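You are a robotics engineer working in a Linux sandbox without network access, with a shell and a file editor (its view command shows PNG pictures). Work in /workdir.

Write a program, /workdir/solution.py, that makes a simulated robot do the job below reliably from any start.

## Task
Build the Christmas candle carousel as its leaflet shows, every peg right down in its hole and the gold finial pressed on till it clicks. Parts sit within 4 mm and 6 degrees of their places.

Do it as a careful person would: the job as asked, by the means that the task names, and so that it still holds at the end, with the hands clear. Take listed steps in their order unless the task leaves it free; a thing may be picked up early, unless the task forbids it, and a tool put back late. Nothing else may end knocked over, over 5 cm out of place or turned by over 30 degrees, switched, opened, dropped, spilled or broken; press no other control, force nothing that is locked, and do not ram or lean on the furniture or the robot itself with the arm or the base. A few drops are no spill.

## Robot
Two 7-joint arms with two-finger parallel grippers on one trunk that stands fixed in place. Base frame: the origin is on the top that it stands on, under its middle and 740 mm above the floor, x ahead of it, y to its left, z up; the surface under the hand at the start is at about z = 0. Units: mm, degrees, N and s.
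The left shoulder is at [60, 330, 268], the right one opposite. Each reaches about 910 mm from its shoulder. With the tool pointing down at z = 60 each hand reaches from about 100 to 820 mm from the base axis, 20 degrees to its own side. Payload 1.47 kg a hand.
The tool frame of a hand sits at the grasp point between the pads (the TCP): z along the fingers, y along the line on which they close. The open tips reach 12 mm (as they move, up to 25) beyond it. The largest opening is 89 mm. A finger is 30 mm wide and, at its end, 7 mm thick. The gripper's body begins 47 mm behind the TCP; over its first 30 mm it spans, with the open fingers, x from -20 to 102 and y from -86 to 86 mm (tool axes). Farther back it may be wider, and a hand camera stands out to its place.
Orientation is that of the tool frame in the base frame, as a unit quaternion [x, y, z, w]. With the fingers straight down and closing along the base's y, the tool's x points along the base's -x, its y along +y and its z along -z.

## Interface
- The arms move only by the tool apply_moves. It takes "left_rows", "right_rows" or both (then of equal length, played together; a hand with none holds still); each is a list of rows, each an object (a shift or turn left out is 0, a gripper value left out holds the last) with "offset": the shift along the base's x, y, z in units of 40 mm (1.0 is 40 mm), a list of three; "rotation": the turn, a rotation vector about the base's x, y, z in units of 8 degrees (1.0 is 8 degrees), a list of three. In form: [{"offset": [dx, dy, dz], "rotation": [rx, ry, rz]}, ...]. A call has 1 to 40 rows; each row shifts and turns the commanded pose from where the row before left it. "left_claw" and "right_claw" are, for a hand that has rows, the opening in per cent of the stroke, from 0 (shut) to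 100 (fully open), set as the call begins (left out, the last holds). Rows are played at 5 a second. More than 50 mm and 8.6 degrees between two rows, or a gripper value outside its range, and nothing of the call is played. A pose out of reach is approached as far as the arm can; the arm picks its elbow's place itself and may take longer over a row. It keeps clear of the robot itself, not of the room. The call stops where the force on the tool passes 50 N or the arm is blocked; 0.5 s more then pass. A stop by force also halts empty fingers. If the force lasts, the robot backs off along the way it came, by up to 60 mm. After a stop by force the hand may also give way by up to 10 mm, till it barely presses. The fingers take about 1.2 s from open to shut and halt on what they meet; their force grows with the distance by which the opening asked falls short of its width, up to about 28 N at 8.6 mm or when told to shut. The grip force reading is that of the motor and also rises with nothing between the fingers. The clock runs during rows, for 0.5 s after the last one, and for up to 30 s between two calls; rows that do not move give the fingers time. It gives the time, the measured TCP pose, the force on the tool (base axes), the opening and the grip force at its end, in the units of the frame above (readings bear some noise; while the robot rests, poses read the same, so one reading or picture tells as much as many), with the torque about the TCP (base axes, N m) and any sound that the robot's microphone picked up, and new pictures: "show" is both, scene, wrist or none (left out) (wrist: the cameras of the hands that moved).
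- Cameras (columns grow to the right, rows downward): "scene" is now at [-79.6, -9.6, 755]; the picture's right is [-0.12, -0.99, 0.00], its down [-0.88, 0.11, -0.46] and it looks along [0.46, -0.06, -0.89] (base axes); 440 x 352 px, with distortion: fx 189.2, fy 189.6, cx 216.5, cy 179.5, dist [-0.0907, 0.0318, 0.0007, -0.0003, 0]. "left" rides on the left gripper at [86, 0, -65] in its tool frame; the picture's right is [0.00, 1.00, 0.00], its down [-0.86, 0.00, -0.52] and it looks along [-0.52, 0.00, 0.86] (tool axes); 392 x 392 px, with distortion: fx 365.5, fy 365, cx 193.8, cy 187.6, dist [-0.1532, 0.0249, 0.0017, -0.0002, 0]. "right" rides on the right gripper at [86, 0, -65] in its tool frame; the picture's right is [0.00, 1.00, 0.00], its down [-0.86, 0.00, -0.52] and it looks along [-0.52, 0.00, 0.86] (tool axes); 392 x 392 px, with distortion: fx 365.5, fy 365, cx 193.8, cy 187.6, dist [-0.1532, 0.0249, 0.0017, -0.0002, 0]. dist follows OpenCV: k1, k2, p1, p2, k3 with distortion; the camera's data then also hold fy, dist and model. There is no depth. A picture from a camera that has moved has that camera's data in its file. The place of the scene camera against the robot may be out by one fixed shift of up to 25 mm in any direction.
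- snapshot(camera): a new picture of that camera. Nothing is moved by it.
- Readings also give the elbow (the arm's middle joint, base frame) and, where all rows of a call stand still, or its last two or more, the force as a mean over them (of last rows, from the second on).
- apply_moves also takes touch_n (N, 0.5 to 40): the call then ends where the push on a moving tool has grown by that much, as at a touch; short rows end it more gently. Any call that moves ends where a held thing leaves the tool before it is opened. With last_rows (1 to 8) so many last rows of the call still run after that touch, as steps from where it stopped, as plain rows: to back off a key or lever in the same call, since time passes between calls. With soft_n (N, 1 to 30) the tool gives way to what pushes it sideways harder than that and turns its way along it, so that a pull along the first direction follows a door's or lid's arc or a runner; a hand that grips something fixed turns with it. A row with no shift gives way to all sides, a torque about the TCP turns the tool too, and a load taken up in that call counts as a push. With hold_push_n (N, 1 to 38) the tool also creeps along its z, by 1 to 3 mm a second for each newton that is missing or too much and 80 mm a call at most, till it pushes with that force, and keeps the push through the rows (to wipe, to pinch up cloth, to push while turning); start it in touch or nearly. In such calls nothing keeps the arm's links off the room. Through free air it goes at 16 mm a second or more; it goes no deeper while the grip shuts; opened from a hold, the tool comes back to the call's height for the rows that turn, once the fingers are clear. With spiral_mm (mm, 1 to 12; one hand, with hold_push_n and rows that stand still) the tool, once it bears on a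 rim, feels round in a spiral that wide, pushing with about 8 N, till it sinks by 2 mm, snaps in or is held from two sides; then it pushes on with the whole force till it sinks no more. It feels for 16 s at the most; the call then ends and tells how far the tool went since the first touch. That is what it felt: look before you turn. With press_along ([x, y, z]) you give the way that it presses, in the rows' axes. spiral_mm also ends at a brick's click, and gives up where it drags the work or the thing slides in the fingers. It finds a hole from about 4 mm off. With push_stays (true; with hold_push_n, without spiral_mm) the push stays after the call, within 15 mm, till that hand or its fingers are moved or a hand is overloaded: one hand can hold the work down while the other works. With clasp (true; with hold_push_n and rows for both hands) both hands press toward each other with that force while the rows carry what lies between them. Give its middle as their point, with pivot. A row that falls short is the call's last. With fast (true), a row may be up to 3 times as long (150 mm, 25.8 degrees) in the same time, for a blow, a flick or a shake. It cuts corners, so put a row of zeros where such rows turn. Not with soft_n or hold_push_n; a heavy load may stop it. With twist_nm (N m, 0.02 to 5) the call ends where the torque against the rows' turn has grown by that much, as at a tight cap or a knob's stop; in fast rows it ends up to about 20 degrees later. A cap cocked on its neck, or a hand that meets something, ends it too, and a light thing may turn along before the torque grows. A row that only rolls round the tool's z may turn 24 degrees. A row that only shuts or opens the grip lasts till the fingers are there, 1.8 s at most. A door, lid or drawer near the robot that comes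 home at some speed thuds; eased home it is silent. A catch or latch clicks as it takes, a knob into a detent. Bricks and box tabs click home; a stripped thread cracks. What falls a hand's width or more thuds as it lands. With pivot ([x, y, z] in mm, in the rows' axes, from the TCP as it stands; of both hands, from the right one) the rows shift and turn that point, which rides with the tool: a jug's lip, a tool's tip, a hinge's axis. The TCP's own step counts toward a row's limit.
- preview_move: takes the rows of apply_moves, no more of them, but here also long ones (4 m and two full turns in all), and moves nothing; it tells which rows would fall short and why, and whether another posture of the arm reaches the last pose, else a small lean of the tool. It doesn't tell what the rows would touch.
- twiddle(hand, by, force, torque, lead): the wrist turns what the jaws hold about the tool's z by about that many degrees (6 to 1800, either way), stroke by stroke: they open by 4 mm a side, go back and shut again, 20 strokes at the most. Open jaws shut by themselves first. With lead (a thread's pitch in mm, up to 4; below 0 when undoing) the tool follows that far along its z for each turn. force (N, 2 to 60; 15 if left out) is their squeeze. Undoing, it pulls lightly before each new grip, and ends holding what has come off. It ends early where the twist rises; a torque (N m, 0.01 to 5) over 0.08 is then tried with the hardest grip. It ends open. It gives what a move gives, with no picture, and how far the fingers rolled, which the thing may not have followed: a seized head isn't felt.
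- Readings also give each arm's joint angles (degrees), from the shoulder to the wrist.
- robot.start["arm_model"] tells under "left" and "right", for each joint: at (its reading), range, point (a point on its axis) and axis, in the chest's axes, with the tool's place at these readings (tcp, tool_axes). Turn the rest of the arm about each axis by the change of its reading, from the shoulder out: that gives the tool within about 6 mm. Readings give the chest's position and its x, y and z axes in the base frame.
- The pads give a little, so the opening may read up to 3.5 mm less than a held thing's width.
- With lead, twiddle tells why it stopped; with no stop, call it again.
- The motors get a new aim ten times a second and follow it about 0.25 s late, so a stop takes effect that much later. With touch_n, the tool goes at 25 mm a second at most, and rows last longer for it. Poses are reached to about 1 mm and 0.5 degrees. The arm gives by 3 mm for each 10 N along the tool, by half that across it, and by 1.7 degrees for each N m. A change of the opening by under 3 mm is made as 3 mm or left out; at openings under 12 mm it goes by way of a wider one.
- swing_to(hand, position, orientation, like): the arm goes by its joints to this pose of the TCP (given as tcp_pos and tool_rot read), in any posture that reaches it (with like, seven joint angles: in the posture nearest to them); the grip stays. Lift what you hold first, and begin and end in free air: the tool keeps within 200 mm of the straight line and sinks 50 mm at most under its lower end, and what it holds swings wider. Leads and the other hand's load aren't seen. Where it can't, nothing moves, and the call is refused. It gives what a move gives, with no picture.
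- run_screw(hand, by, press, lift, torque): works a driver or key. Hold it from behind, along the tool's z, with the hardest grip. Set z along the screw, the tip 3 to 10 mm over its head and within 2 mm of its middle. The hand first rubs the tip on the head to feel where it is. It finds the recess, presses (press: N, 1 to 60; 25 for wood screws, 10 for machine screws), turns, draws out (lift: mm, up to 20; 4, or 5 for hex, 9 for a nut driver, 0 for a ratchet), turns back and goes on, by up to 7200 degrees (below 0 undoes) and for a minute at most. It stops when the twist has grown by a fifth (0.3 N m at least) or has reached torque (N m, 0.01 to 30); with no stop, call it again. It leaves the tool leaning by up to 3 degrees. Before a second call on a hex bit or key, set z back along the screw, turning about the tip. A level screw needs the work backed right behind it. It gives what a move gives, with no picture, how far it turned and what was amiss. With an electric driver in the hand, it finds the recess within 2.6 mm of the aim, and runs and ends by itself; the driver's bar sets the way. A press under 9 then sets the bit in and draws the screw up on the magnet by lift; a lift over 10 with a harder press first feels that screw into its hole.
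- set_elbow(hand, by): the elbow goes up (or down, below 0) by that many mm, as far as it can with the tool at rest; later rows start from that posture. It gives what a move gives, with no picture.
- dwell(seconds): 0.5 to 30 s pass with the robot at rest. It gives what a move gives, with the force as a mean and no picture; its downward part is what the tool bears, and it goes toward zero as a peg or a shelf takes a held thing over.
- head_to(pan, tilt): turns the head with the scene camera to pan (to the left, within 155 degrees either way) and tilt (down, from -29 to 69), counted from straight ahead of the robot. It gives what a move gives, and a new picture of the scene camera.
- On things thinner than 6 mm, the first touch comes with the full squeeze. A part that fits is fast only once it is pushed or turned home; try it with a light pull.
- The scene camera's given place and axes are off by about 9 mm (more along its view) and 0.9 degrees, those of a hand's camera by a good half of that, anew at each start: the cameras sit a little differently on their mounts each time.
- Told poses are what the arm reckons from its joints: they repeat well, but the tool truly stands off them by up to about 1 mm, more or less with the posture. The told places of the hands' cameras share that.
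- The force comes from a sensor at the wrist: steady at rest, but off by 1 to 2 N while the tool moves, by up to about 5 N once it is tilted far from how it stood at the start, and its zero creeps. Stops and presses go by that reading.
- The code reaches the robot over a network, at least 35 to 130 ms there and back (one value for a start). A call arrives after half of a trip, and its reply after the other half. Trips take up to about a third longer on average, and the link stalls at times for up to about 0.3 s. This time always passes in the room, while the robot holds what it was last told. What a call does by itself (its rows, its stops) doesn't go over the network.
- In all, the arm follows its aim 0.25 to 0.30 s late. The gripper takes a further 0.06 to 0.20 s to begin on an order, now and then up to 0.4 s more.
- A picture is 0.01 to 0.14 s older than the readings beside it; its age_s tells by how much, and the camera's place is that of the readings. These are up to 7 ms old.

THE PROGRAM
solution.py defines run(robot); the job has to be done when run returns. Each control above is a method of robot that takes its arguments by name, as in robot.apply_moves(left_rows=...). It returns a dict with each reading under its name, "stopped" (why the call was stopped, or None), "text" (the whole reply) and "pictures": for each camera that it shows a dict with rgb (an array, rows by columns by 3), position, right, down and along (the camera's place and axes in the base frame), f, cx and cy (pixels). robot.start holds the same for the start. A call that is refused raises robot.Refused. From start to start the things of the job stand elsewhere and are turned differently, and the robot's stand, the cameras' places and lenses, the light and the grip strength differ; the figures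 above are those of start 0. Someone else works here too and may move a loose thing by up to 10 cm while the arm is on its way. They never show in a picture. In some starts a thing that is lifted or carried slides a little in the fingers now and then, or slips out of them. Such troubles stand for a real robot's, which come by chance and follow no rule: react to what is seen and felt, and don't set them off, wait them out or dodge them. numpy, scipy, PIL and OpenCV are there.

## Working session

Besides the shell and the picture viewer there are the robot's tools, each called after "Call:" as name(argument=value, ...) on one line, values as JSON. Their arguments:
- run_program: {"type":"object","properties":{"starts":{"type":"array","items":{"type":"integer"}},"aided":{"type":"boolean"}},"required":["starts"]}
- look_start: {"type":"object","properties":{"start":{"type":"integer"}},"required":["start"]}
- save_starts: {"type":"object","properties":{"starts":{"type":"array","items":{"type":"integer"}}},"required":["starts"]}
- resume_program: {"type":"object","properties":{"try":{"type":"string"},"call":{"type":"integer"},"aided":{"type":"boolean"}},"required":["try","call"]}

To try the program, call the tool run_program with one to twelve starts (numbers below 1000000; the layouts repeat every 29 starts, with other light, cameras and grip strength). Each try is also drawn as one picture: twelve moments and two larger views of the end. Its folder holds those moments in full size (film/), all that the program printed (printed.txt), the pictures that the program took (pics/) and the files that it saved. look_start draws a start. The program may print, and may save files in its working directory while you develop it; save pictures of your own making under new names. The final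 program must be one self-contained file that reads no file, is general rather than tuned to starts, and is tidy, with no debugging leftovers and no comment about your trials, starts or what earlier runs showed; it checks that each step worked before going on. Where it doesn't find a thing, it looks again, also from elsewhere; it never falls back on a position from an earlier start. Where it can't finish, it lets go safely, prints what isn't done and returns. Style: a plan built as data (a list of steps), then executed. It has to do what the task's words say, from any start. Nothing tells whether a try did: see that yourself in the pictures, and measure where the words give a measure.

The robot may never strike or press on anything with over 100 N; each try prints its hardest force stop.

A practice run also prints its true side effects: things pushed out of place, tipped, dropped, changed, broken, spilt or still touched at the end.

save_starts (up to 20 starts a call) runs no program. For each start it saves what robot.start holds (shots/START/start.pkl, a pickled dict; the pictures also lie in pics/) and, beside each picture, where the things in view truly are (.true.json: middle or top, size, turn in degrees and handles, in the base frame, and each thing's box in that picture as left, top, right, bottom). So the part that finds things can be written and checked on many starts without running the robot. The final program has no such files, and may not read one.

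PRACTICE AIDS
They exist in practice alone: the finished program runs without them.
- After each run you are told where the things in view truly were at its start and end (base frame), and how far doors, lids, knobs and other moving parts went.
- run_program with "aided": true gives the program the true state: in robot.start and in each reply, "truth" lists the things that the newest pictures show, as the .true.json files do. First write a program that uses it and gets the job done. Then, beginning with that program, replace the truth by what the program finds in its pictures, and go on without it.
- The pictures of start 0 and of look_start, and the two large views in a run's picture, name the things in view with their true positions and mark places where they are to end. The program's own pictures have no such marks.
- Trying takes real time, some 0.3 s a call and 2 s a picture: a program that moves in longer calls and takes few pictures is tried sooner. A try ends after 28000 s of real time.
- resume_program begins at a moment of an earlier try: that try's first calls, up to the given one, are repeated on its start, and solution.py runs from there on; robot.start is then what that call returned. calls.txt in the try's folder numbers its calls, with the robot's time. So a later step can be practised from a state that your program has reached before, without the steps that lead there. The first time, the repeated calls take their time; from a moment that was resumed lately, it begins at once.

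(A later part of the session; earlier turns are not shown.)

View /workdir/tmp/end038.png

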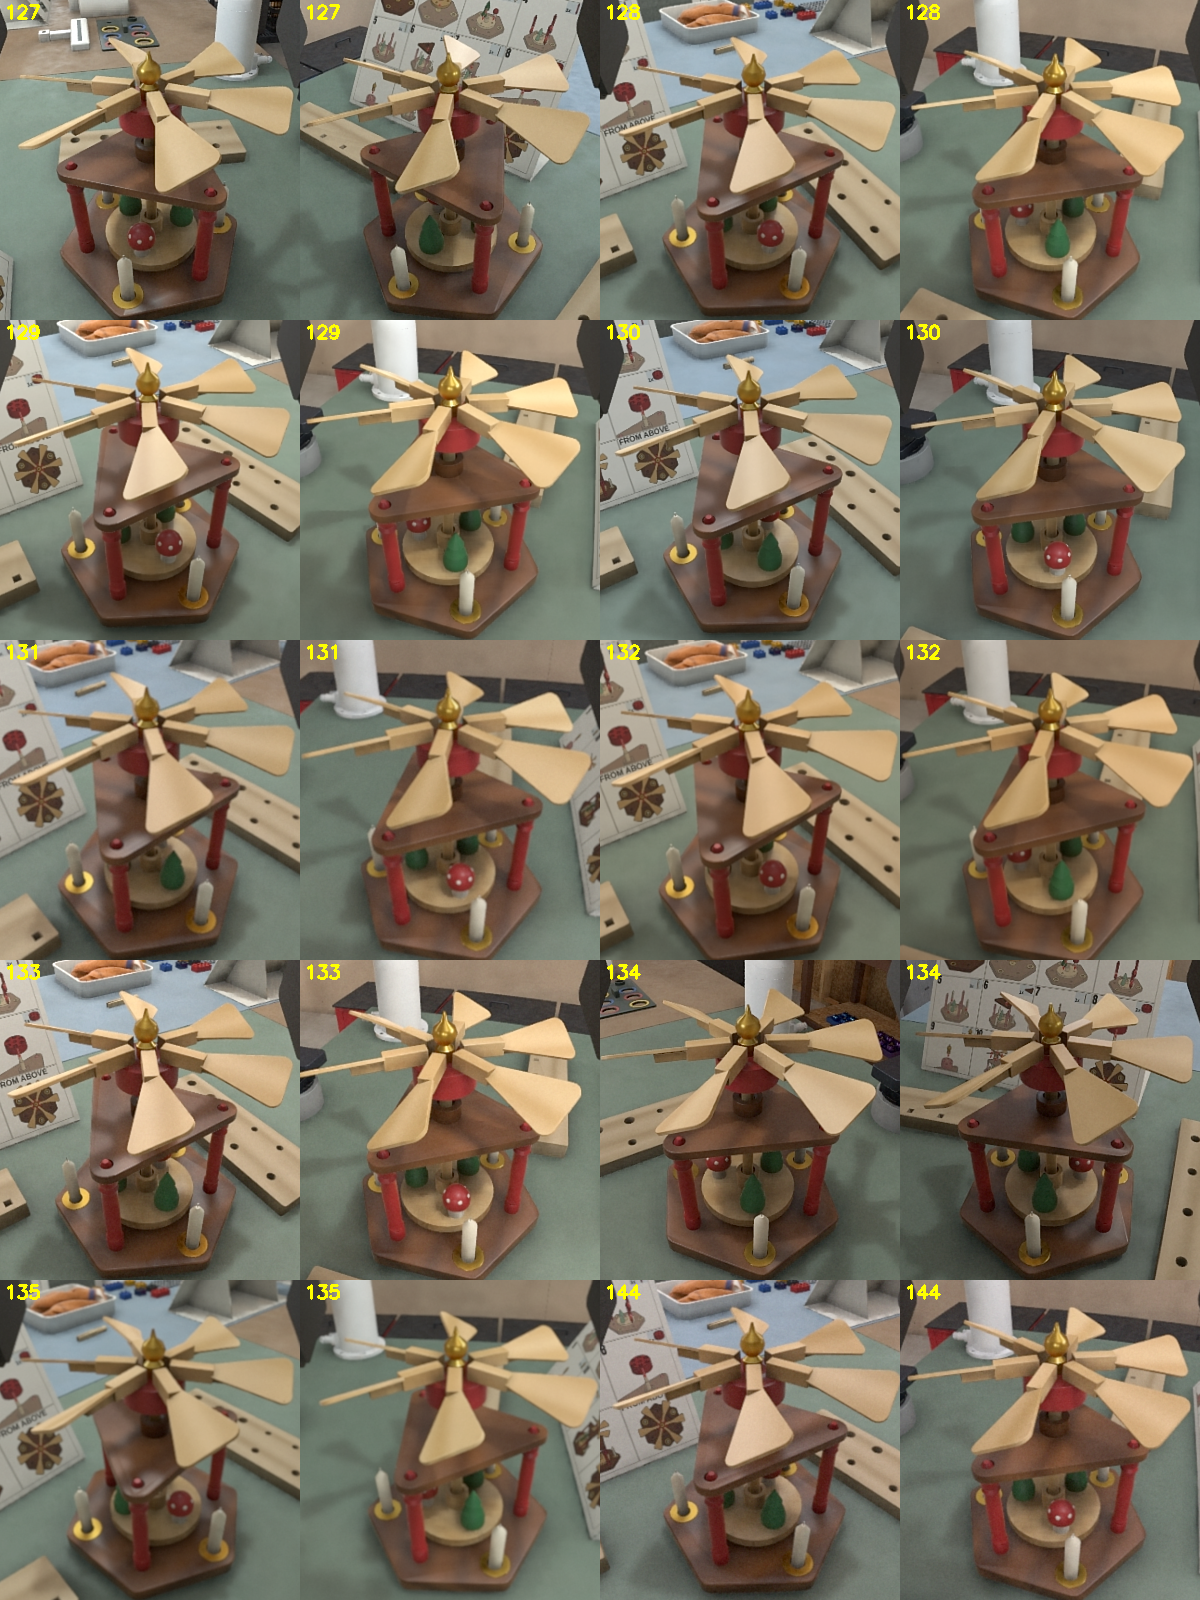

